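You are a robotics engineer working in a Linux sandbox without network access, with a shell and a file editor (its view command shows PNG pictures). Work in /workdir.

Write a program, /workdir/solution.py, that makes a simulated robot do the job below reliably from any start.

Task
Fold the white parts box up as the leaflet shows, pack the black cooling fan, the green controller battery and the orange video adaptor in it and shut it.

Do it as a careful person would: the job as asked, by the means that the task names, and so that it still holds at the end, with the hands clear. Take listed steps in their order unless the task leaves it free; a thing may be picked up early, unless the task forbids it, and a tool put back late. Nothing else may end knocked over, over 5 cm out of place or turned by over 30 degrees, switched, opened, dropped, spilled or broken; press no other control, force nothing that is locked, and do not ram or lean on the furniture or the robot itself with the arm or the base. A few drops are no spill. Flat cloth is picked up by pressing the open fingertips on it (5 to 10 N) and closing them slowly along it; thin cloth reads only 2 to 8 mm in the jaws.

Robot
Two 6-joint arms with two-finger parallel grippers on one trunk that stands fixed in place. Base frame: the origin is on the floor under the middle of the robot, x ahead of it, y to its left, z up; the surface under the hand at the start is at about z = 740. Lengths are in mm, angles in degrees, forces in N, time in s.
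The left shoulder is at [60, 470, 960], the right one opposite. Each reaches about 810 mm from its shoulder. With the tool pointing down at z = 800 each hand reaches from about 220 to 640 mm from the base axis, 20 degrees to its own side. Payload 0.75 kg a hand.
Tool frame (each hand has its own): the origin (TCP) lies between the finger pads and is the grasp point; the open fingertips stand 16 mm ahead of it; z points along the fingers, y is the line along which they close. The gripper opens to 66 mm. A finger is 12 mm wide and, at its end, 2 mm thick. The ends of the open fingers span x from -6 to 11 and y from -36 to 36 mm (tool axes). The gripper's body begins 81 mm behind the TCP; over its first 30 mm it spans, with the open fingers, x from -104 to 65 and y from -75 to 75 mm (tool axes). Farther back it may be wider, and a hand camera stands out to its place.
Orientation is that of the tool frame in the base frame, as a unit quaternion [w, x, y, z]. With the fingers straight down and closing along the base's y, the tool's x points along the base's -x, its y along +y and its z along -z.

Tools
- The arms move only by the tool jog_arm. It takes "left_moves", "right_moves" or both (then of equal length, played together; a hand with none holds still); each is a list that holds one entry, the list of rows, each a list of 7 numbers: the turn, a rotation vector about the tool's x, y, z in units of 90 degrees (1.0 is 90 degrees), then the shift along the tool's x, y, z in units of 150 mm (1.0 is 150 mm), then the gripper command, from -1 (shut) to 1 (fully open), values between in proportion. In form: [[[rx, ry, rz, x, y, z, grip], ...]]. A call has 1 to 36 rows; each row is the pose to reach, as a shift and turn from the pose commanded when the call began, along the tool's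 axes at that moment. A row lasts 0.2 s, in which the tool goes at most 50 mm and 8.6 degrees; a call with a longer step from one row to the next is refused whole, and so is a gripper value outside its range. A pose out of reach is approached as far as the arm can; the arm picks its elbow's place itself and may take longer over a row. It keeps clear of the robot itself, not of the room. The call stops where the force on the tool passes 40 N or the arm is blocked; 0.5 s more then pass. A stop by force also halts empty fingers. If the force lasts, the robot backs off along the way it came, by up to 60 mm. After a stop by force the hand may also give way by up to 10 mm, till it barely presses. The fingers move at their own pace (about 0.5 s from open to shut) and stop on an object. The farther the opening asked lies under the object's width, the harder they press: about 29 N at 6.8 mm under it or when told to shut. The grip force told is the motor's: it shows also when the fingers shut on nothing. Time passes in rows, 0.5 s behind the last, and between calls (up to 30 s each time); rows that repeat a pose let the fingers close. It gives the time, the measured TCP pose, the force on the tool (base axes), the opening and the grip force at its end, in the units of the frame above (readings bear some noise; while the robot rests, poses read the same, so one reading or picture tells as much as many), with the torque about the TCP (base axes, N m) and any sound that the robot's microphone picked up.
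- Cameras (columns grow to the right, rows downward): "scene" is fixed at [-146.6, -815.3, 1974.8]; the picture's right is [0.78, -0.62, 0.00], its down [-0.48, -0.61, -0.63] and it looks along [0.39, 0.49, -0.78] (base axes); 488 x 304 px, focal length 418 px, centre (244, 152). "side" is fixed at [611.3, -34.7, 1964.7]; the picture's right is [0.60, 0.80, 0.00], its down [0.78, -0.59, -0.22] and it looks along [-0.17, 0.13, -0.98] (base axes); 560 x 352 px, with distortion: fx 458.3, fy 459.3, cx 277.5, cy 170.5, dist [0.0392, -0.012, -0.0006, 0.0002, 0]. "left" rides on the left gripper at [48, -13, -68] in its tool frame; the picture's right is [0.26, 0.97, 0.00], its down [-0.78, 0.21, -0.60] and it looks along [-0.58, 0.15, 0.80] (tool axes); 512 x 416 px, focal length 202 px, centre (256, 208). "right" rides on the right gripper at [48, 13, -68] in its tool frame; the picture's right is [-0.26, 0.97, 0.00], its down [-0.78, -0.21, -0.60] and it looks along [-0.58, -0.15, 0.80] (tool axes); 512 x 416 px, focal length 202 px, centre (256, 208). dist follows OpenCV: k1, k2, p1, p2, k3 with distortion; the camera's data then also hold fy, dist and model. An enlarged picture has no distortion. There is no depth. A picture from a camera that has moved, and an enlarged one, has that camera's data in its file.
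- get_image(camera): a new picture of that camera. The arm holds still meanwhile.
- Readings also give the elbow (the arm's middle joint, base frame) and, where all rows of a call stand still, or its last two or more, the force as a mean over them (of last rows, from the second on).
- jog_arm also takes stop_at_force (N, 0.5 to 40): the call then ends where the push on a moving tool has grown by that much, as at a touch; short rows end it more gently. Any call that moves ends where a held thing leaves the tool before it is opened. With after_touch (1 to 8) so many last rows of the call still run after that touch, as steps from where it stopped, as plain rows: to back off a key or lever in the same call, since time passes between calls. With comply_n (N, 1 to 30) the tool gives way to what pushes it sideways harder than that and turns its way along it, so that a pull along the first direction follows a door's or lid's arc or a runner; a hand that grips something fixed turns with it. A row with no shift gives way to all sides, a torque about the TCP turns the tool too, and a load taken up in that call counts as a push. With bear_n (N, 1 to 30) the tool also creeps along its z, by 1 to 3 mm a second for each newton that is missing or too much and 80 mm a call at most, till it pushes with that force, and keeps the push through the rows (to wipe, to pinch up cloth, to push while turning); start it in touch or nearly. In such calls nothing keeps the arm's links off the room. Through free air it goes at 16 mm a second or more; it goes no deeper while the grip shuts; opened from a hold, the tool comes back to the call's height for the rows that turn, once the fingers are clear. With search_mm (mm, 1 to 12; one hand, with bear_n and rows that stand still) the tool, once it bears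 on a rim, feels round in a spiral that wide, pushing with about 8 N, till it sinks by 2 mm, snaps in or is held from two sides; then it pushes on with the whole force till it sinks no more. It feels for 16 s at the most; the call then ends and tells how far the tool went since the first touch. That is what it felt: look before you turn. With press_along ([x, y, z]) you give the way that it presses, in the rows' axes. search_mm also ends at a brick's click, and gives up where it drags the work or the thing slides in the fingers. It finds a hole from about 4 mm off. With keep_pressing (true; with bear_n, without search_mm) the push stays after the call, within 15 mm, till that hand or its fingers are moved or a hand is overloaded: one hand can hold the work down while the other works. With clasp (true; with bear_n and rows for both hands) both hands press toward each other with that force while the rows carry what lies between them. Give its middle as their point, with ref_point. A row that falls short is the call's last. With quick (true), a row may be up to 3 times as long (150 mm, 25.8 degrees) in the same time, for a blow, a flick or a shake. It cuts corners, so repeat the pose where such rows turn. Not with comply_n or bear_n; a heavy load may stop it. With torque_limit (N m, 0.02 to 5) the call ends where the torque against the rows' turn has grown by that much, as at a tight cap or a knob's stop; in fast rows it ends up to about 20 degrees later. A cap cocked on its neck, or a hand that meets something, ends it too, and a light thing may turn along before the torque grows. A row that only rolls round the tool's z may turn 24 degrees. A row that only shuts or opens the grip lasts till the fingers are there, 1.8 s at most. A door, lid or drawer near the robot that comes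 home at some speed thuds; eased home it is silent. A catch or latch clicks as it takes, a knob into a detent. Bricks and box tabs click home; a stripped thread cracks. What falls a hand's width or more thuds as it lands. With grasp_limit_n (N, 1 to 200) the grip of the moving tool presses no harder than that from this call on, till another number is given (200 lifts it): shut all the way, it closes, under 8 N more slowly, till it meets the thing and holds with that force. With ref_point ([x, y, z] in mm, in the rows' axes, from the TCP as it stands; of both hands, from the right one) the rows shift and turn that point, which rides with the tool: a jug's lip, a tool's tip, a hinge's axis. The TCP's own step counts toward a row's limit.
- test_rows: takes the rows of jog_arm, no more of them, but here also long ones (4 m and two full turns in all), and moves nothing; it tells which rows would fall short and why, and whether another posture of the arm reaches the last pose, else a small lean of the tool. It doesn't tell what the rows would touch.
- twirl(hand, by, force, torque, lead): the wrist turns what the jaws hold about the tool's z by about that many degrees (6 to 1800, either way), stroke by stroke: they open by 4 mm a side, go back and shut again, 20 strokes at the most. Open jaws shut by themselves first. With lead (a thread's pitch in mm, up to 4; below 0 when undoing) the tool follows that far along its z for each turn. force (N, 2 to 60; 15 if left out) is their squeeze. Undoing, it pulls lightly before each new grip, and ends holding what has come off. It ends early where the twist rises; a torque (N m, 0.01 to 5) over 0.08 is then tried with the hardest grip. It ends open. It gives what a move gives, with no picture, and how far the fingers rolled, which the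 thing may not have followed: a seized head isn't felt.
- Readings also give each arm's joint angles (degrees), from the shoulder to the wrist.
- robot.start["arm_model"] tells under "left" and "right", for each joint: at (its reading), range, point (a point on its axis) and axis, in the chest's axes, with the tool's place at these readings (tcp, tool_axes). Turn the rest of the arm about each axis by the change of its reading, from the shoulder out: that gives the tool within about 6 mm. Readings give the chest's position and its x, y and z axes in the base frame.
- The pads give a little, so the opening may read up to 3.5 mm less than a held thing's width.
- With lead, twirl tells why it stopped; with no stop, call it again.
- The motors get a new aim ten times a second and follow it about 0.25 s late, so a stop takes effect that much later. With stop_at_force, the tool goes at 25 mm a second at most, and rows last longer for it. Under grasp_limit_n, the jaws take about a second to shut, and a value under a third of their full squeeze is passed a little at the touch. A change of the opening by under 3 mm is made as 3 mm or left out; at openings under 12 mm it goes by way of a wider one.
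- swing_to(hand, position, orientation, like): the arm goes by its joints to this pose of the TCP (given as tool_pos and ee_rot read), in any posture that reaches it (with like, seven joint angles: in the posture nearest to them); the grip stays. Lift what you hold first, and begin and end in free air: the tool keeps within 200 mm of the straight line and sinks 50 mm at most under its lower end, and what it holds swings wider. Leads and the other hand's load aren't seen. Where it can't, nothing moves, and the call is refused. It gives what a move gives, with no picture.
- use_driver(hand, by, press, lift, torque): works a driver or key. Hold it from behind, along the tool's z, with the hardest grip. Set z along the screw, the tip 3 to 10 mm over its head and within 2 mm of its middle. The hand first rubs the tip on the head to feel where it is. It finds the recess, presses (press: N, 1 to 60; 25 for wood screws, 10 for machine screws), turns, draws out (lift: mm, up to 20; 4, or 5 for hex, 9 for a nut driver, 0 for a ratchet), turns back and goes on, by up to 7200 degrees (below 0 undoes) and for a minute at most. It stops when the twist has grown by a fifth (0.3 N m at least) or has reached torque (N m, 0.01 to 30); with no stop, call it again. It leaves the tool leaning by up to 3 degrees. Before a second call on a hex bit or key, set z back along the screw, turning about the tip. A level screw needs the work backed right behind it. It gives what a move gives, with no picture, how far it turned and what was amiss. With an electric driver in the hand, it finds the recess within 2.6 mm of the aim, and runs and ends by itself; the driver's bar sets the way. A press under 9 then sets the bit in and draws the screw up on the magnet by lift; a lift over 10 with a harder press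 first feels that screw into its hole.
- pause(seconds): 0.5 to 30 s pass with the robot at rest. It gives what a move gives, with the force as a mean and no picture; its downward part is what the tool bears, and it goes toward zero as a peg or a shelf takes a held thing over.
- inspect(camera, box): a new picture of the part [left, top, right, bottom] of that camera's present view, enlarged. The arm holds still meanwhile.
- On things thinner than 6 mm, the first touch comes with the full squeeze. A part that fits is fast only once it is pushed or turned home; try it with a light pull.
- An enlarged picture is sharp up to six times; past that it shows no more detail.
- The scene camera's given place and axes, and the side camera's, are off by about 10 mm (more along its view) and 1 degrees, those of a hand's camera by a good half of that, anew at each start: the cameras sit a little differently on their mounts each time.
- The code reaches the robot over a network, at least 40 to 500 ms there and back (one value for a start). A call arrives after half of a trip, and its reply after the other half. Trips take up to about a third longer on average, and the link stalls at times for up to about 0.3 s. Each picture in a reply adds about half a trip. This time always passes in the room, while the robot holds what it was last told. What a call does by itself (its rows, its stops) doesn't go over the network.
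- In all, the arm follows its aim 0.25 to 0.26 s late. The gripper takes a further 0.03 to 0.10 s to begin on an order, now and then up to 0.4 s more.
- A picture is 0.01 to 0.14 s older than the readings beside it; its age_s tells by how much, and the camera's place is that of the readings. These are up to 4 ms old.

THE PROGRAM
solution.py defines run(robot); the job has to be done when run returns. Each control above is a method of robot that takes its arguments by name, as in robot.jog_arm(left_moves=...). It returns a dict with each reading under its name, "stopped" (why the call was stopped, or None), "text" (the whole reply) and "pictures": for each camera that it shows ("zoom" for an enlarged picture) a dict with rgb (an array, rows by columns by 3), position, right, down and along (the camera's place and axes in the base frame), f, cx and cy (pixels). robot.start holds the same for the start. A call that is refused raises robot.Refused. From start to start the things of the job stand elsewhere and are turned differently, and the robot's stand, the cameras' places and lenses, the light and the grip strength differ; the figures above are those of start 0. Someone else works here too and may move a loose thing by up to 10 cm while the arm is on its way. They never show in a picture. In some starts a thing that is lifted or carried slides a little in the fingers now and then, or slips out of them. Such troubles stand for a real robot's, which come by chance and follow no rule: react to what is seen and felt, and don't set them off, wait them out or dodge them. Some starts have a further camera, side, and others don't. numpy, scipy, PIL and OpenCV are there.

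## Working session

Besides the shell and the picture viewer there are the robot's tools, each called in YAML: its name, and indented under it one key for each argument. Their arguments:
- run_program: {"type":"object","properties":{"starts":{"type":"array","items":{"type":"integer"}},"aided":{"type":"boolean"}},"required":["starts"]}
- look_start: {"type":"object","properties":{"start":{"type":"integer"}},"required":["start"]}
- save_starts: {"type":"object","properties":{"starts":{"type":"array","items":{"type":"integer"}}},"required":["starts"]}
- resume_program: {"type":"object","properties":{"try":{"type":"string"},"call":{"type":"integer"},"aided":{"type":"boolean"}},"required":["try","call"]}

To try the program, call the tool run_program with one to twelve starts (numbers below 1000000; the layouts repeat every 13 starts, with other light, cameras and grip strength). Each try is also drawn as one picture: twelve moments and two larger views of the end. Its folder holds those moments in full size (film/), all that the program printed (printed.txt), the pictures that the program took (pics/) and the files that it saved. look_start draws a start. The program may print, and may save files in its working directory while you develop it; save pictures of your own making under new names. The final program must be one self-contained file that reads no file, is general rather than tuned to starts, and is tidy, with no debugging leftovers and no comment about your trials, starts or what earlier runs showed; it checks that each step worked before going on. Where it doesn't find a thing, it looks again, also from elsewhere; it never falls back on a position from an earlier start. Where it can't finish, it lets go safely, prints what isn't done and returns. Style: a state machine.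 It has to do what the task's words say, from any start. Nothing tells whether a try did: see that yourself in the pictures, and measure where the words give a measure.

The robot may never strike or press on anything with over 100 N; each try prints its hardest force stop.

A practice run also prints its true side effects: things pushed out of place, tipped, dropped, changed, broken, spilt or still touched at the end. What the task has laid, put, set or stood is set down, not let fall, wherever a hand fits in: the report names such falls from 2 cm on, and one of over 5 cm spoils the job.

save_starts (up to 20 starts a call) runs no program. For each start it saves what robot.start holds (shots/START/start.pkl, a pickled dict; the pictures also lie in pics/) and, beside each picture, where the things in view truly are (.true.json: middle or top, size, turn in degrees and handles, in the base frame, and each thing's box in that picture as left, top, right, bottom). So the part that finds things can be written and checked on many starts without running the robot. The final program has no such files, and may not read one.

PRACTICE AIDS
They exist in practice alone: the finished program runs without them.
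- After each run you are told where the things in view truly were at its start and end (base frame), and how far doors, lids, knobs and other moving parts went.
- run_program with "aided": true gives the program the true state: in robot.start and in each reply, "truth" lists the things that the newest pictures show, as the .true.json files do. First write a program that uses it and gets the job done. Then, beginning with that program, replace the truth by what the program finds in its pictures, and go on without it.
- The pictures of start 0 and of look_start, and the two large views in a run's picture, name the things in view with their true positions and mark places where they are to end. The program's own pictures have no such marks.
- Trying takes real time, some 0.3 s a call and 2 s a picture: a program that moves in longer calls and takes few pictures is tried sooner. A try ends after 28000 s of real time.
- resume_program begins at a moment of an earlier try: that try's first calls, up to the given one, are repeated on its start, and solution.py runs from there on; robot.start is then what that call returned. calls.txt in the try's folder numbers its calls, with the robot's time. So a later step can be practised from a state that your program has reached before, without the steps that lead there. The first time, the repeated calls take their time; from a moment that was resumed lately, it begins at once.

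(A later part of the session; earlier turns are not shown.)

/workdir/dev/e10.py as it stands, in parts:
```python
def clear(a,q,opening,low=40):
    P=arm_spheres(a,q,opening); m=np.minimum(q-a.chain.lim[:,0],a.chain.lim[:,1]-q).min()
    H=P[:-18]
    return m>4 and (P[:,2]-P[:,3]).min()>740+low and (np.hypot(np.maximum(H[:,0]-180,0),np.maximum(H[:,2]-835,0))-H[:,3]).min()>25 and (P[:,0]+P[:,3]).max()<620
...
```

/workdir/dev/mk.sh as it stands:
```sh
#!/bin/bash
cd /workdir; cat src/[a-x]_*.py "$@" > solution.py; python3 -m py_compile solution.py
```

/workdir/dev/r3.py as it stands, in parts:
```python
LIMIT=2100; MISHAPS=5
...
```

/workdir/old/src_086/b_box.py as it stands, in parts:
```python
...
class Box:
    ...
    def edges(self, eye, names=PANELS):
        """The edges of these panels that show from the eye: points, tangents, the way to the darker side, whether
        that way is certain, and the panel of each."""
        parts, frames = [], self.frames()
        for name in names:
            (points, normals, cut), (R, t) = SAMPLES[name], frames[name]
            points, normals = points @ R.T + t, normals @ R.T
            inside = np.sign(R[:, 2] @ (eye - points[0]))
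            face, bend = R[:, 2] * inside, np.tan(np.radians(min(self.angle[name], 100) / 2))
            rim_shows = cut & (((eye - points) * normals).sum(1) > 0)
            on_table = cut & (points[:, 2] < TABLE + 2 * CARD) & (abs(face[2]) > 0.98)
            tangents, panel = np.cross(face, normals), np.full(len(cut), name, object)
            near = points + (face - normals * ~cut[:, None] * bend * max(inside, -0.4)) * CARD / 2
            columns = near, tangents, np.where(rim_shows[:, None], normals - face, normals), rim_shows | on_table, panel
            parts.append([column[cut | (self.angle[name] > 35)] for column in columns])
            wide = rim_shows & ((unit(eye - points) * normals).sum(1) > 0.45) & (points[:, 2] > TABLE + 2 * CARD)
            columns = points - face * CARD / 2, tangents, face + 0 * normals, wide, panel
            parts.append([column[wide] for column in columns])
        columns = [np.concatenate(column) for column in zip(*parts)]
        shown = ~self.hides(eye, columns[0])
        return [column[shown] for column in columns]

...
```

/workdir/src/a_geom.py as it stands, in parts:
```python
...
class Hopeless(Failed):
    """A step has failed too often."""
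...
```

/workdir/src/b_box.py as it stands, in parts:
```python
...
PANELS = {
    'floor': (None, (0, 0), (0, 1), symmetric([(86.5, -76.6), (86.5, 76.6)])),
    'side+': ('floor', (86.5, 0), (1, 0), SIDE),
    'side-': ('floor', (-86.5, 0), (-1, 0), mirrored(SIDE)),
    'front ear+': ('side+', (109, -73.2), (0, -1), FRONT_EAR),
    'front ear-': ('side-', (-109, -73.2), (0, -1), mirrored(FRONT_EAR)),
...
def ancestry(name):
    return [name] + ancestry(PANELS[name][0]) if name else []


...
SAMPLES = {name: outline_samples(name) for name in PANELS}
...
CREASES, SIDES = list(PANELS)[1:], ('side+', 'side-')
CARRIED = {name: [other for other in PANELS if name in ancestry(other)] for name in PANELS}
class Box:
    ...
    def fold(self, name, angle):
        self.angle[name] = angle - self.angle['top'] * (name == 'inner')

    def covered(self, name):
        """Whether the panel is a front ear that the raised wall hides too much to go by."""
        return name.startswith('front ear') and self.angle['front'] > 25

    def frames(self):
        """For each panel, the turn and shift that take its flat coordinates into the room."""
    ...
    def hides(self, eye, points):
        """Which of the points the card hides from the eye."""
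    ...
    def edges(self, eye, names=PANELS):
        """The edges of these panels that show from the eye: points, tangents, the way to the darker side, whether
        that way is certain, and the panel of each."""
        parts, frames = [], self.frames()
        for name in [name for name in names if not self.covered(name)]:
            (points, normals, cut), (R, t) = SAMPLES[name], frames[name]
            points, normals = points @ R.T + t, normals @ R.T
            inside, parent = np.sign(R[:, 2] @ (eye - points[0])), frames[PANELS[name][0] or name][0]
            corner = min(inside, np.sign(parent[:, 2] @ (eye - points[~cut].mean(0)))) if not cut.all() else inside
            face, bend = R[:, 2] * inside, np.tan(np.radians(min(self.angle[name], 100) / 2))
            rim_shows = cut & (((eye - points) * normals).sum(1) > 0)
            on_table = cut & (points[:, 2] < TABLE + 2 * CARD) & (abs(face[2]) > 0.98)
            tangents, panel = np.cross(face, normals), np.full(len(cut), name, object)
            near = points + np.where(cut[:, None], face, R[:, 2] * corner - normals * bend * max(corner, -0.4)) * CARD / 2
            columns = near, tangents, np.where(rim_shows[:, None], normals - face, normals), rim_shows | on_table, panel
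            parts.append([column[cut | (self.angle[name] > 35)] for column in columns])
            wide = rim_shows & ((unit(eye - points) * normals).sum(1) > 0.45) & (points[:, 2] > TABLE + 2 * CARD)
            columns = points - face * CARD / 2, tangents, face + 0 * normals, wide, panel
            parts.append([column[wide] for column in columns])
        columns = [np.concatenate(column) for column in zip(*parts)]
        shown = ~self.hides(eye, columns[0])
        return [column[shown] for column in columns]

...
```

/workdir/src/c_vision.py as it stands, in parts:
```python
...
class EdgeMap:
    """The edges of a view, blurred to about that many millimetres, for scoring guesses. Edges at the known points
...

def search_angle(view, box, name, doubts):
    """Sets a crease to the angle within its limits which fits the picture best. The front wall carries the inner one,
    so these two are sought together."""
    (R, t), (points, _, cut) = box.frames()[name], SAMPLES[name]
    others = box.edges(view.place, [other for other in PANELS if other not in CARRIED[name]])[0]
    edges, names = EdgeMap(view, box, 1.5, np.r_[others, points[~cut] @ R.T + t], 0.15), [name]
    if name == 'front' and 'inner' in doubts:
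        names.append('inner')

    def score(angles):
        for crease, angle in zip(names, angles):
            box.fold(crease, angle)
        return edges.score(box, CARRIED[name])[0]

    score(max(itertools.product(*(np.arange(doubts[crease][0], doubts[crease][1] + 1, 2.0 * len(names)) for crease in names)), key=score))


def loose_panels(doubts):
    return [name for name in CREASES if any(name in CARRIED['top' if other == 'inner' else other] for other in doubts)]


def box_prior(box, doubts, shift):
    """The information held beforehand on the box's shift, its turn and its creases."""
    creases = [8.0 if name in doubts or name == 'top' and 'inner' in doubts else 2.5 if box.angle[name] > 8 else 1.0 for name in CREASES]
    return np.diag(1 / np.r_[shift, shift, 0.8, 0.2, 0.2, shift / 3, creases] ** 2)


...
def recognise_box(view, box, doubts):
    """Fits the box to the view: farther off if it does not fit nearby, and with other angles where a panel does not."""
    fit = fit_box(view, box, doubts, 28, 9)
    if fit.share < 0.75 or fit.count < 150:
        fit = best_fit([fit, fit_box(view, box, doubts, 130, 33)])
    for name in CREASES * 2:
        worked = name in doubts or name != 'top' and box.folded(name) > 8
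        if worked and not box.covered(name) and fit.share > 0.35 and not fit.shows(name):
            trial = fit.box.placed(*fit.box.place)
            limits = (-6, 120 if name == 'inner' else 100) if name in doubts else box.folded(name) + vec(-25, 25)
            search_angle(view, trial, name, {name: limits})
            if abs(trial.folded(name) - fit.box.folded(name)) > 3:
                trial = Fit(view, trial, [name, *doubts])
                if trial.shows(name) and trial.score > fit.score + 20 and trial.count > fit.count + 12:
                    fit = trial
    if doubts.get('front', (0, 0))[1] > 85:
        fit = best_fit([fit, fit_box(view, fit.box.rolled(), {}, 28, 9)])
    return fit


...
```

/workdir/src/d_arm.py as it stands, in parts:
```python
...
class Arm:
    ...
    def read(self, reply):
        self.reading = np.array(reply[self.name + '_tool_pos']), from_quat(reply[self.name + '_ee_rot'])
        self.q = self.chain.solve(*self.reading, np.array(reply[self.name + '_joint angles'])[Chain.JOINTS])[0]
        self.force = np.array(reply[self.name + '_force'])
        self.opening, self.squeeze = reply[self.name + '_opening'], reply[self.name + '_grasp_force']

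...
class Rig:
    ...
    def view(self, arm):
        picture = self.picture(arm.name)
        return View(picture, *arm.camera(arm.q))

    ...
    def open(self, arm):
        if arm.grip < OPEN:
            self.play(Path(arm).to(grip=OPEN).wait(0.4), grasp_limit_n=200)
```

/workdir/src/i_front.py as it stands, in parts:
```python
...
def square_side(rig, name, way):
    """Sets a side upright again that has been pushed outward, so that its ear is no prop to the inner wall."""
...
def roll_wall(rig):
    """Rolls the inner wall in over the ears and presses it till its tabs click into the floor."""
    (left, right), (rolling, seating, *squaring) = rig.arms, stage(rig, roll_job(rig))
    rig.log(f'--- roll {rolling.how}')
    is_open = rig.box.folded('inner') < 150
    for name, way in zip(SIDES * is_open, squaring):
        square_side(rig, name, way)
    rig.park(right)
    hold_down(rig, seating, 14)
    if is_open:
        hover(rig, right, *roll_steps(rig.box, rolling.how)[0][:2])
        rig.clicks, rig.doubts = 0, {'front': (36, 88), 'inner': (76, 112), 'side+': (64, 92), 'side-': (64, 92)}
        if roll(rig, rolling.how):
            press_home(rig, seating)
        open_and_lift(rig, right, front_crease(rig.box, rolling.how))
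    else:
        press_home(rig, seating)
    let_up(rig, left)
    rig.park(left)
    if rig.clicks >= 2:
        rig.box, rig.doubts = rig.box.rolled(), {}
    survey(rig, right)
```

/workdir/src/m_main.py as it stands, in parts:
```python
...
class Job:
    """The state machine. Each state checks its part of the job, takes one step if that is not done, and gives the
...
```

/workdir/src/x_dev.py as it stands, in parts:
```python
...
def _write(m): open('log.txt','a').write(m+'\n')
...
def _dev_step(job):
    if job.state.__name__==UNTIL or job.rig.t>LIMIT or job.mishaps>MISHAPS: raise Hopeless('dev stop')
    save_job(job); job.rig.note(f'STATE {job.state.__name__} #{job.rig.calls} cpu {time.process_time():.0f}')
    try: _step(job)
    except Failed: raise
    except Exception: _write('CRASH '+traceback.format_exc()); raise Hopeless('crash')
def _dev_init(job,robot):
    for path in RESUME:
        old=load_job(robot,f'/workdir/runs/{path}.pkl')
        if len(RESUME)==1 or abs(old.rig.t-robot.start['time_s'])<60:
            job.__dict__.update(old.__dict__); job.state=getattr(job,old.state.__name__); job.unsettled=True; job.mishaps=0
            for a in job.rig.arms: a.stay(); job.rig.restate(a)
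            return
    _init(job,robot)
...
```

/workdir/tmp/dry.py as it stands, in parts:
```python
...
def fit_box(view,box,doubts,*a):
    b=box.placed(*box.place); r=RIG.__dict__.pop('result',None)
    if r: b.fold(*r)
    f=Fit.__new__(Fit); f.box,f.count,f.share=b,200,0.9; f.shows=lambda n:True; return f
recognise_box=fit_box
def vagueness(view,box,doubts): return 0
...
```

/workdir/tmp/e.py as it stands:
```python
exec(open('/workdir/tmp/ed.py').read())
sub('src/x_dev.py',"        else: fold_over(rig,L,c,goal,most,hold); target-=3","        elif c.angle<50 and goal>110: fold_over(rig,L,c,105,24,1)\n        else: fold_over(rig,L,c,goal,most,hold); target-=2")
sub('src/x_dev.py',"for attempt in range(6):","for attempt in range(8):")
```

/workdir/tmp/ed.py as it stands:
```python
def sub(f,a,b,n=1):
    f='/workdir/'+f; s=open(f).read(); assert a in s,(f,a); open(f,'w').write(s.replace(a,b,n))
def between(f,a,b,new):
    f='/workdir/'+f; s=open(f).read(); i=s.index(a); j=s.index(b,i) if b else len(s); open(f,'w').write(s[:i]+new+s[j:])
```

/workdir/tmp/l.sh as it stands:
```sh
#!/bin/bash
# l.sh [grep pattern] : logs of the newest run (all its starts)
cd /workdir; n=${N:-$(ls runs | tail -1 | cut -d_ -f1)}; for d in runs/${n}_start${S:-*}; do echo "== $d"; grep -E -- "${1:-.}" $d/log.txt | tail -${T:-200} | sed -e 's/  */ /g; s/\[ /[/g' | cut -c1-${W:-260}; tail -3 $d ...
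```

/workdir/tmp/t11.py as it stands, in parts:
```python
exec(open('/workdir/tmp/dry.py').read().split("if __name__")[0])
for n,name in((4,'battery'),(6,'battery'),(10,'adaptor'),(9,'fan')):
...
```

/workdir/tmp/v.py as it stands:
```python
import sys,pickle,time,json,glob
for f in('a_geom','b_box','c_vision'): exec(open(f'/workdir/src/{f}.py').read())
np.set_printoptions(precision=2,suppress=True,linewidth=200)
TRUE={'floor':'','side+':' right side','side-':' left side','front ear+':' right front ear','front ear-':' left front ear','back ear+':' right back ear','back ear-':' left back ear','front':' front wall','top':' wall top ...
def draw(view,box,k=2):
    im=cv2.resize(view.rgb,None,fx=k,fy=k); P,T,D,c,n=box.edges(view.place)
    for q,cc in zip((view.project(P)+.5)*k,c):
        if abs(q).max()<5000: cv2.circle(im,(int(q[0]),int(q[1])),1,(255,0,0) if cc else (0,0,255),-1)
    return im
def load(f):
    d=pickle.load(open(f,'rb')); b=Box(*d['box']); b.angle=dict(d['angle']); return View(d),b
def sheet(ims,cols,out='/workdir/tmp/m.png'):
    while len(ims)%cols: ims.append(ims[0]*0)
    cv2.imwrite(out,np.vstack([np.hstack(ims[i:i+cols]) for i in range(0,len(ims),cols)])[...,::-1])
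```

```bash
cd /workdir; cat > tmp/e1.py <<'E'
exec(open('/workdir/tmp/ed.py').read())
sub('src/b_box.py',"for name in [name for name in names if not self.covered(name)]:","for name in names:")
sub('src/b_box.py',"shown = ~self.hides(eye, columns[0])","shown = ~self.hides(eye, columns[0]) & ~np.isin(columns[4], [name for name in names if self.covered(name)])")
sub('src/c_vision.py',"if worked and not box.covered(name) and","if worked and not fit.box.covered(name) and")
between('src/c_vision.py',"def search_angle(","def loose_panels",'''def search_angle(view, box, name, doubts):
    """Sets a crease to the angle within its limits which fits the picture best. The front wall carries the inner one,
    so these two are sought together; so are the inner wall's two creases."""
    (R, t), (points, _, cut) = box.frames()[name], SAMPLES[name]
    others = box.edges(view.place, [other for other in PANELS if other not in CARRIED[name]])[0]
    edges = EdgeMap(view, box, 1.5, np.r_[others, points[~cut] @ R.T + t], 0.15)
    choices = {name: np.arange(doubts[name][0], doubts[name][1] + 1, 2.0)}
    if name == 'front' and 'inner' in doubts:
        choices = {'front': choices['front'][::2], 'inner': np.arange(doubts['inner'][0], doubts['inner'][1] + 1, 4.0)}
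    elif name == 'inner' and doubts['inner'][1] > 80 and box.angle['front'] < 10:
        choices = {'top': (5.0, 22.0, 39.0, 56.0, 73.0), 'inner': choices['inner'][::2]}

    def score(angles):
        for crease, angle in zip(choices, angles):
            box.fold(crease, angle)
        return edges.score(box, CARRIED[name])[0]

    score(max(itertools.product(*choices.values()), key=score))


''')
sub('src/i_front.py',"""    for name, way in zip(SIDES * is_open, squaring):
        square_side(rig, name, way)
""","""    for name, way in zip(SIDES, squaring if is_open else ()):
        square_side(rig, name, way)
""")
sub('src/x_dev.py',"except Exception: _write('CRASH '+traceback.format_exc()); raise Hopeless('crash')","except Exception: _write('CRASH '+traceback.format_exc()); job.unsettled=True; job.mishaps+=2")
sub('tmp/dry.py',"    if r: b.fold(*r)\n","    if r: b.fold(*r)\n    b.angle={k:np.float64(v) for k,v in b.angle.items()}\n")
E
python3 tmp/e1.py; cat > dev/r2.py <<'E'
RESUME=['086_start9/job0392']
MISHAPS=4; LIMIT=2300
_count=Job.count
def _c(job,what,most): _count(job,what,min(most,3) if 'rolling' in what or 'raising' in what else min(most,2) if 'shutting' in what else min(most,6))
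Job.count=_c
E
dev/mk.sh dev/r2.py; cat tmp/t14.py; (OMP_NUM_THREADS=1 timeout 200 python3 tmp/dry.py 0 9)
```

```text
exec(open('/workdir/tmp/v.py').read())
pat=sys.argv[1] if len(sys.argv)>1 else '083_*'
bad=[];N=0;t0=time.time();S=[];seen=[]
for f in sorted(glob.glob(f'/workdir/runs/{pat}/v*.pkl')):
    d=pickle.load(open(f,'rb'))
    if 'guess' not in d or not d['search'][0]: continue
    v,t=load(f); g=Box(*d['guess'][0]); g.angle=dict(d['guess'][1]); doubts=d['doubts']
    if t.angle['top']>25 and g.angle['top']<70: a=g.folded('inner'); g.angle['top']=39; g.fold('inner',a)
    if doubts.get('front',(0,0))[1]>85 or '093_start9/v044' in f or '093_start9/v052' in f:
        doubts={'front': (36, 88), 'inner': (76, 112), 'side+': (64, 92), 'side-': (64, 92)}
        if g.angle['top']>70: g.angle.update(front=52,top=39,inner=51)
    F=recognise_box(v,g,doubts); N+=1; b=F.box
    dd=t.local(b.middle)[:2]; dy=wrap(b.yaw-t.yaw); da={n:b.folded(n)-t.folded(n) for n in CREASES if n!='top' and not t.covered(n)}
    off=np.linalg.norm(dd)>5 or abs(dy)>2.5 or max(map(abs,da.values()))>7
    ns=[n for n in doubts if not F.shows(n)]
    if not off: S.append(F.share); seen.append(not ns)
    if off or F.share<0.7 or ns:
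        print(f[18:-4],'OFF' if off else 'ok',F.count,f'{F.share:.2f}',dd.round(),round(dy),{n:(round(t.folded(n)),round(x)) for n,x in da.items() if abs(x)>7},'unseen',ns)
print(N,time.time()-t0,np.percentile(S,[0,5,25,50]),np.mean(seen))
0: 14s carry battery L lean 40 skew 0 lift 26 to [ 330. -110.]; [Lpinch [420. 240. -20.]]; carry fan R lean 0 skew 0 lift 26 to [ 330. -250.]; [Lpinch [360.  45. -10.]]; roll -8; [Lpinch [360.  45.   5.]]; raise (-1, 1) -1; [Lpinch [330.  30.   0.]]; carry battery R lean 10 skew 0 lift 58 to [300.  61.]; carry adaptor R lean 20 skew 0 lift 110 to [361.  61.]; carry fan R lean 0 skew 0 lift 58 to [322.   2.]; shut; DONE
9: 17s carry fan R lean 40 skew 15 lift 58 to [ 330. -250.]; [Lpush [407. 204. 166.]]; [Lpinch [405. 255. 165.]]; [Lpinch [405.   0. 340.]]; roll 0; [Lpinch [405.   0. 360.]]; raise (-1, 1) -1; [Rpinch [375. -30. 360.]]; carry battery R lean 0 skew 0 lift 58 to [345.   1.]; carry adaptor R lean 10 skew 0 lift 58 to [406.   1.]; carry fan R lean 0 skew 0 lift 58 to [367. -58.]; shut; DONE
```

```bash
cd /workdir; (OMP_NUM_THREADS=1 nohup python3 tmp/t14.py '094_start[03]' > tmp/t14.out 2>&1 &) ; ls runs | tail -12
```

```text
090_start9
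091_start9
092_start9
093_start9
094_start0
094_start10
094_start11
094_start2
094_start3
094_start4
094_start6
094_start7
```

resume_program:
  try: "086_start9"
  call: 392
  aided: true

```text
start 9: the program ran to its end; ended at 1185 s after 114 calls; force stops 0; side effects: none; picture: runs/095_start9/film.png
truly, at the start (base frame, mm): white parts box middle [515.0, 177.0, 741.0], turned 166.0 degrees; black cooling fan middle [688.0, -180.0, 748.0], turned -96.0 degrees; white parts box inside top [515.0, 175.0, 743.0], turned 166.0 degrees; green controller battery middle [473.0, -189.0, 748.0], turned 159.0 degrees; orange video adaptor middle [593.0, -197.0, 748.0], turned 52.0 degrees; white parts box right back ear middle [386.0, 107.0, 741.0], turned to 0.0 degrees (shut 90.0, open 0.0); white parts box right side middle [409.0, 203.0, 741.0], turned to 0.0 degrees (shut 90.0, open 0.0); white parts box right lid wing middle [372.0, 10.0, 741.0], turned to 0.0 degrees (shut 90.0, open 0.0); white parts box back wall middle [492.0, 81.0, 741.0], turned to -0.0 degrees (shut 90.0, open 0.0); white parts box lid middle [469.0, -11.0, 741.0], turned to 0.0 degrees (shut 90.0, open 0.0); white parts box right front ear middle [434.0, 302.0, 741.0], turned to -0.0 degrees (shut 90.0, open 0.0); white parts box lid flap middle [448.0, -98.0, 741.0], turned to 0.0 degrees (shut 90.0, open 0.0); white parts box front wall middle [539.0, 274.0, 741.0], turned to -0.0 degrees (shut 90.0, open 0.0); white parts box left back ear middle [598.0, 55.0, 741.0], turned to 0.0 degrees (shut 90.0, open 0.0); white parts box wall top middle [545.0, 299.0, 741.0], turned to -0.0 degrees (shut 90.0, open 0.0); white parts box left lid wing middle [565.0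, -37.0, 741.0], turned to 0.0 degrees (shut 90.0, open 0.0)
truly, at the end (base frame, mm): white parts box middle [392.0, -19.0, 741.0], turned -14.0 degrees; black cooling fan middle [335.0, -255.0, 748.0], turned -94.0 degrees; white parts box inside top [393.0, -18.0, 743.0], turned -14.0 degrees; green controller battery middle [473.0, -189.0, 748.0], turned 159.0 degrees; orange video adaptor middle [593.0, -197.0, 748.0], turned 52.0 degrees; green test plug middle [465.0, -388.0, 745.0], turned 90.0 degrees; red test plug middle [495.0, -412.0, 745.0], turned 90.0 degrees; yellow test plug middle [525.0, -404.0, 745.0], turned 90.0 degrees; white test plug middle [555.0, -396.0, 745.0], turned 90.0 degrees; black test plug middle [585.0, -388.0, 745.0], turned 90.0 degrees; white parts box lid flap middle [462.0, 255.0, 742.0], turned to 0.1 degrees (shut 90.0, open 0.0); blue test plug middle [615.0, -412.0, 745.0], turned 90.0 degrees; white parts box left lid wing middle [345.0, 195.0, 742.0], turned to 0.8 degrees (shut 90.0, open 0.0); orange test plug middle [645.0, -404.0, 745.0], turned 90.0 degrees
truly, parts that move: white parts box right back ear turns from 90 (shut) to 0 (open) degrees: 0 at the start, 0 to 81.1 on the way, 81 at the end; white parts box right side turns from 90 (shut) to 0 (open) degrees: 0 at the start, 0 to 88.8 on the way, 88.8 at the end; white parts box right lid wing turns from 90 (shut) to 0 (open) degrees: 0 at the start, 0 to 0.4 on the way, 0.4 at the end; white parts box back wall turns from 90 (shut) to 0 (open) degrees: -0 at the start, -0.1 to 0.9 on the way, 0 at the end; white parts box lid turns from 90 (shut) to 0 (open) degrees: 0 at the start, -0.2 to 0.9 on the way, -0 at the end; white parts box right front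 ear turns from 90 (shut) to 0 (open) degrees: -0 at the start, -0 to 109.6 on the way, 89.6 at the end; white parts box lid flap turns from 90 (shut) to 0 (open) degrees: 0 at the start, 0 to 0.1 on the way, 0.1 at the end; white parts box front wall turns from 90 (shut) to 0 (open) degrees: -0 at the start, -0 to 94.1 on the way, 89.5 at the end
Not done: stopped while folding the lid's wings and flap in: folding the back ear- did not work in 6 tries
```

```bash
cd /workdir; cat tmp/t14.out; W=210 tmp/l.sh
```

```text
start0/v0051 OFF 308 0.81 [0. 0.] 1 {'front ear+': (-8, 11), 'back ear+': (-9, 9)} unseen []
start0/v0055 OFF 348 0.83 [-0. -0.] 0 {'front ear+': (-8, 11), 'back ear+': (-9, 8)} unseen []
start0/v0061 OFF 295 0.77 [ 1. -1.] 0 {'front ear+': (-8, 11), 'back ear+': (-9, 8)} unseen []
start0/v0072 OFF 373 0.74 [ 2. -0.] 0 {'side-': (26, 31), 'front ear+': (-8, 11), 'back ear+': (-8, 8)} unseen ['side-']
start0/v0074 OFF 460 0.91 [ 0. -0.] 0 {'front ear+': (-8, 11), 'back ear+': (-8, 7)} unseen []
start0/v0085 OFF 345 0.88 [ 2. -1.] 1 {'front ear+': (-8, 11), 'back ear+': (-8, 8)} unseen []
start0/v0096 OFF 332 0.79 [ 0. -2.] 0 {'front ear+': (-8, 11), 'back ear+': (-8, 8)} unseen []
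start0/v0105 OFF 503 0.86 [ 1. -1.] 1 {'front ear+': (-8, 11)} unseen []
start0/v0113 OFF 396 0.82 [-0. -1.] 1 {'front ear+': (-8, 12)} unseen []
start0/v0122 OFF 301 0.84 [-0. -2.] 0 {'front ear+': (-8, 12)} unseen []
start0/v0130 OFF 310 0.86 [-0. -2.] 0 {'front ear+': (-8, 12)} unseen []
start0/v0137 OFF 357 0.81 [-0.  0.] 1 {'front ear+': (-8, 11)} unseen []
start0/v0141 OFF 391 0.83 [-0. -0.] 1 {'front ear+': (-8, 10)} unseen []
start0/v0158 OFF 78 0.15 [-18.  -2.] 11 {'side-': (83, -15), 'front ear-': (18, -21)} unseen ['side-', 'front ear-']
start3/v0148 ok 288 0.77 [-1.  0.] 0 {} unseen ['side+']
start3/v0182 OFF 414 0.76 [0. 1.] 0 {'back ear+': (-9, 8)} unseen []
start3/v0193 OFF 401 0.83 [-1.  0.] 0 {'back ear+': (-9, 8)} unseen []
start3/v0202 OFF 351 0.75 [-1.  1.] 0 {'back ear+': (-9, 9)} unseen ['back ear-']
start3/v0204 OFF 266 0.94 [-1.  1.] 0 {'back ear+': (-9, 9)} unseen []
start3/v0212 OFF 401 0.84 [-1.  1.] 0 {'back ear+': (-9, 9)} unseen []
start3/v0318 OFF 501 0.78 [-2.  0.] 0 {'front': (10, -10)} unseen []
start3/v0324 OFF 393 0.81 [-1.  1.] 0 {'front': (10, -8), 'inner': (92, 8)} unseen []
52 70.91286110877991 [0.76 0.76 0.8  0.85] 0.967741935483871
== runs/095_start9
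952s STATE roll_in #394 cpu 0
956s see #396 n524 0.86 d[0.5 0.1] -0.6 inner=81-4 
956s #396 --- slide left pinch [-95.4 0. 24.2] to [390. -15. 345.]: [363, 230, 741] 175 
960s see #398 hov n222 0.85 d[0.2 1.2] -0.5 
982s see #404 n473 0.88 d[0.3 0.7] -0.3 side-=78-0 front=38+5 inner=81-5 
982s #404 --- roll 0: [386, -18, 741] -15 side-=78 front ear+=68 front=38 inner=42
990s see #407 hov n256 0.72 d[0.5 -0.3] -0.4 
995s #408 squared: [388, -18, 741] -16 side+=80 front ear+=71 front=34 | r e[0.3 -0.8 -0.9] F[0 0 -7] w44.4 g0.0
1003s see #411 hov n186 0.82 d[1. -0.4] 0.1 
1007s #412 squared: [388, -18, 741] -15 | l e[-0.1 0.2 -1.7] F[1 -2 -6] w44.0 g0.1
1012s #415 held: [388, -18, 742] -15 | l e[1.5 -0.5 -0.4] F[5 -1 16] w0.0 g24.1
1015s see #417 hov n124 0.59 d[-0.1 -1.7] -0.0 REJECTED []
1023s see #420 n320 0.75 d[-0.5 -0.2] 0.0 front=33+5 inner=80-5 
1040s #425 jammed: [388, -18, 741] -15 front ear+=110 front ear-=111 front=94 top=30 inner=58 | r e[-1.4 4.5 11.2] F[-14 -13 23] w37.0 g3.4 || e[1.8 -0. -0.5] F[1 -1 14]
1050s see #430 n406 0.87 d[0.7 -0.3] -0.0 side+=80-1 side-=77-0 front=51+2 inner=88-2 
1050s STATE roll_in #430 cpu 11
1050s #430 --- roll 0: [387, -17, 742] -15 front ear+=79 front ear-=77 front=51 top=36 inner=51
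1058s see #432 hov n194 0.65 d[1.1 -0.5] -0.1 REJECTED []
1061s see #434 n250 0.70 d[0.4 -0.2] -0.3 REJECTED []
1067s see #436 n232 0.72 d[0.2 -1. ] 0.1 front=51+6 inner=88-5 REJECTED []
1076s #438 squared: [390, -17, 741] -15 | r e[-2.6 0.7 -0.5] F[-1 0 -6] w43.7 g0.0
1084s see #441 hov n141 0.76 d[-1.7 -0.7] 0.2 
1089s #442 squared: [386, -16, 741] -14 front ear+=77 front=47 | l e[0.5 -0.8 -0.1] F[0 0 -6] w43.7 g0.0
1093s #445 held: [387, -16, 742] -14 | l e[1.2 -2.9 -0.4] F[3 -2 12] w0.0 g25.2
1096s see #447 hov n116 0.62 d[-0.1 -1.9] -0.6 REJECTED []
1104s see #450 n399 0.79 d[-0.7 -0.8] -0.6 
 !! #456 stopped in row 3 (right hand): the held thing left the tool; F[-4.7 2.7 3.9] [-2.4 -2.3 -0.7]
 !! #462 stopped in row 2 (right hand): the held thing left the tool; F[-3.7 2.4 5.3] [-2.4 -2.8 -0.3]
 !! #467 stopped in row 2 (right hand): the held thing left the tool; F[-4.9 1.9 3.2] [5.3 5.7 3.5]
 !! #472 stopped in row 3 (right hand): the held thing left the tool; F[-3.8 3.8 3.7] [-3.9 -4.6 -0.5]
1144s #478 pinched: [388, -14, 743] -14 t1 side+=88 front ear+=90 front ear-=90 front=90 top=68 inner=112 | r e[-3.1 4.5 -0.2] F[4 7 -7] w8.9 g8.4 || e[2.5 -1.5 -0.5] F[5 -3 13]
 !! #480 left hand out of reach: row 14 (row 14: the arm would meet the other arm; short by 4.0 mm and 0.0 degrees) F[-4.7 10.1 1.3] [6.6 6.5 -4.6]
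1157s #487 held: [393, -20, 745] -14 t2 side-=88 | l e[0.6 -2.6 1.2] F[2 -2 14] w0.0 g26.1
1159s #489 pressed 20: [393, -20, 745] -14 t2 top=73 inner=107 | l e[0.4 -2.3 0.7] F[3 -5 18] w0.0 g25.8
 !! #491 heard: click, click F[3.6 -7.3 24.7] [1.7 2.7 -5. ]
1161s #492 pressed 25: [393, -20, 745] -14 t2 top=80 inner=101 | l e[0.2 -1.4 -0.3] F[3 -6 25] w0.0 g25.5
 !! #494 left hand out of reach: row 1 (row 1: the arm would meet the other arm; short by 8.0 mm and 0.0 degrees) F[0.8 -1.4 -6.2] [1.6 3.1 -2.4]
1168s #498 held: [392, -19, 745] -14 t2 | l e[-0.9 -1.3 -0.3] F[-8 4 15] w0.0 g25.9
1178s see #503 n232 0.67 d[0.7 -0.6] -0.4 REJECTED []
1181s see #505 n345 0.79 d[1. -0.9] -0.4 
1181s STATE roll_in #505 cpu 22
1181s STATE fold_lid_flaps #505 cpu 22
Not done: stopped while folding the lid's wings and flap in: folding the back ear- did not work in 6 tries
```

```bash
cd /workdir; cat > tmp/e1.py <<'E'
exec(open('/workdir/tmp/ed.py').read())
between('src/c_vision.py',"    creases = [8.0 if","    return np.diag(1 / np.r_[shift",'''    loose = [*doubts, *['top'] * ('inner' in doubts)]
    creases = [8.0 if name in loose else 3.0 if max(map(box.angle.get, ancestry(name))) > 8 else 1.0 for name in CREASES]
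''')
sub('src/x_dev.py',"job.unsettled=True; job.mishaps=0","job.unsettled=True; job.mishaps=0; job.tries.clear()")
E
python3 tmp/e1.py; dev/mk.sh dev/r2.py; OMP_NUM_THREADS=1 python3 tmp/t14.py '094_start0'
```

```text
start0/v0055 OFF 348 0.83 [-0. -0.] 0 {'front ear+': (-8, 11), 'back ear+': (-9, 8)} unseen []
start0/v0061 OFF 305 0.79 [ 1. -1.] 0 {'back ear+': (-9, 7)} unseen []
start0/v0072 OFF 370 0.74 [ 2. -0.] 0 {'side-': (26, 31), 'front ear+': (-8, 10), 'back ear+': (-8, 9)} unseen ['side-']
start0/v0074 OFF 460 0.91 [ 0. -0.] 0 {'front ear+': (-8, 10)} unseen []
start0/v0085 OFF 346 0.88 [ 2. -1.] 1 {'front ear+': (-8, 12), 'back ear+': (-8, 9)} unseen []
start0/v0096 OFF 338 0.81 [ 1. -2.] 0 {'front ear+': (-8, 10), 'back ear+': (-8, 8)} unseen []
start0/v0113 OFF 396 0.82 [-0. -1.] 1 {'front ear+': (-8, 12)} unseen []
start0/v0122 OFF 301 0.84 [-0. -2.] 0 {'front ear+': (-8, 12)} unseen []
start0/v0130 OFF 310 0.86 [-0. -2.] 0 {'front ear+': (-8, 12)} unseen []
start0/v0137 OFF 356 0.80 [-0.  0.] 1 {'front ear+': (-8, 11)} unseen []
start0/v0141 OFF 391 0.83 [-0. -0.] 1 {'front ear+': (-8, 10)} unseen []
start0/v0158 OFF 81 0.16 [-18.  -2.] 11 {'side-': (83, -15), 'front ear-': (18, -21)} unseen ['side-', 'front ear-']
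24 40.646013021469116 [0.77 0.77 0.81 0.85] 1.0
```

resume_program:
  try: "086_start9"
  call: 392
  aided: true

```text
start 9: the program ran to its end; ended at 2442 s after 711 calls; force stops 0; side effects: none; picture: runs/096_start9/film.png
truly, at the start (base frame, mm): white parts box middle [515.0, 177.0, 741.0], turned 166.0 degrees; black cooling fan middle [688.0, -180.0, 748.0], turned -96.0 degrees; white parts box inside top [515.0, 175.0, 743.0], turned 166.0 degrees; green controller battery middle [473.0, -189.0, 748.0], turned 159.0 degrees; orange video adaptor middle [593.0, -197.0, 748.0], turned 52.0 degrees; white parts box right back ear middle [386.0, 107.0, 741.0], turned to 0.0 degrees (shut 90.0, open 0.0); white parts box right side middle [409.0, 203.0, 741.0], turned to 0.0 degrees (shut 90.0, open 0.0); white parts box right lid wing middle [372.0, 10.0, 741.0], turned to 0.0 degrees (shut 90.0, open 0.0); white parts box back wall middle [492.0, 81.0, 741.0], turned to -0.0 degrees (shut 90.0, open 0.0); white parts box lid middle [469.0, -11.0, 741.0], turned to 0.0 degrees (shut 90.0, open 0.0); white parts box right front ear middle [434.0, 302.0, 741.0], turned to -0.0 degrees (shut 90.0, open 0.0); white parts box lid flap middle [448.0, -98.0, 741.0], turned to 0.0 degrees (shut 90.0, open 0.0); white parts box front wall middle [539.0, 274.0, 741.0], turned to -0.0 degrees (shut 90.0, open 0.0); white parts box left back ear middle [598.0, 55.0, 741.0], turned to 0.0 degrees (shut 90.0, open 0.0); white parts box wall top middle [545.0, 299.0, 741.0], turned to -0.0 degrees (shut 90.0, open 0.0); white parts box left lid wing middle [565.0, -37.0, 741.0], turned to 0.0 degrees (shut 90.0, open 0.0)
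truly, at the end (base frame, mm): white parts box middle [414.0, 6.0, 741.0], turned -6.0 degrees; black cooling fan middle [335.0, -255.0, 748.0], turned -94.0 degrees; white parts box inside top [414.0, 7.0, 743.0], turned -6.0 degrees; green controller battery middle [415.0, -279.0, 748.0], turned 97.0 degrees; orange video adaptor middle [593.0, -197.0, 748.0], turned 52.0 degrees; green test plug middle [465.0, -388.0, 745.0], turned 90.0 degrees; red test plug middle [495.0, -412.0, 745.0], turned 90.0 degrees; yellow test plug middle [525.0, -404.0, 745.0], turned 90.0 degrees; white parts box lid flap middle [442.0, 287.0, 742.0], turned to 0.6 degrees (shut 90.0, open 0.0); white test plug middle [555.0, -396.0, 745.0], turned 90.0 degrees; black test plug middle [585.0, -388.0, 745.0], turned 90.0 degrees; white parts box left lid wing middle [335.0, 210.0, 745.0], turned to 13.4 degrees (shut 90.0, open 0.0); blue test plug middle [615.0, -412.0, 745.0], turned 90.0 degrees; white parts box lid middle [433.0, 198.0, 742.0], turned to -0.0 degrees (shut 90.0, open 0.0); orange test plug middle [645.0, -404.0, 745.0], turned 90.0 degrees
truly, parts that move: white parts box right back ear turns from 90 (shut) to 0 (open) degrees: 0 at the start, 0 to 81.1 on the way, 80.9 at the end; white parts box right side turns from 90 (shut) to 0 (open) degrees: 0 at the start, 0 to 88.8 on the way, 88.7 at the end; white parts box right lid wing turns from 90 (shut) to 0 (open) degrees: 0 at the start, 0 to 0.8 on the way, 0.8 at the end; white parts box back wall turns from 90 (shut) to 0 (open) degrees: -0 at the start, -0.3 to 0.8 on the way, 0 at the end; white parts box lid turns from 90 (shut) to 0 (open) degrees: 0 at the start, -0.2 to 1 on the way, -0 at the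 end; white parts box right front ear turns from 90 (shut) to 0 (open) degrees: -0 at the start, -0 to 107.9 on the way, 89.6 at the end; white parts box lid flap turns from 90 (shut) to 0 (open) degrees: 0 at the start, 0 to 0.6 on the way, 0.6 at the end; white parts box front wall turns from 90 (shut) to 0 (open) degrees: -0 at the start, -0 to 93.9 on the way, 89.5 at the end
Not done: stopped while folding the lid's wings and flap in: dev stop
```

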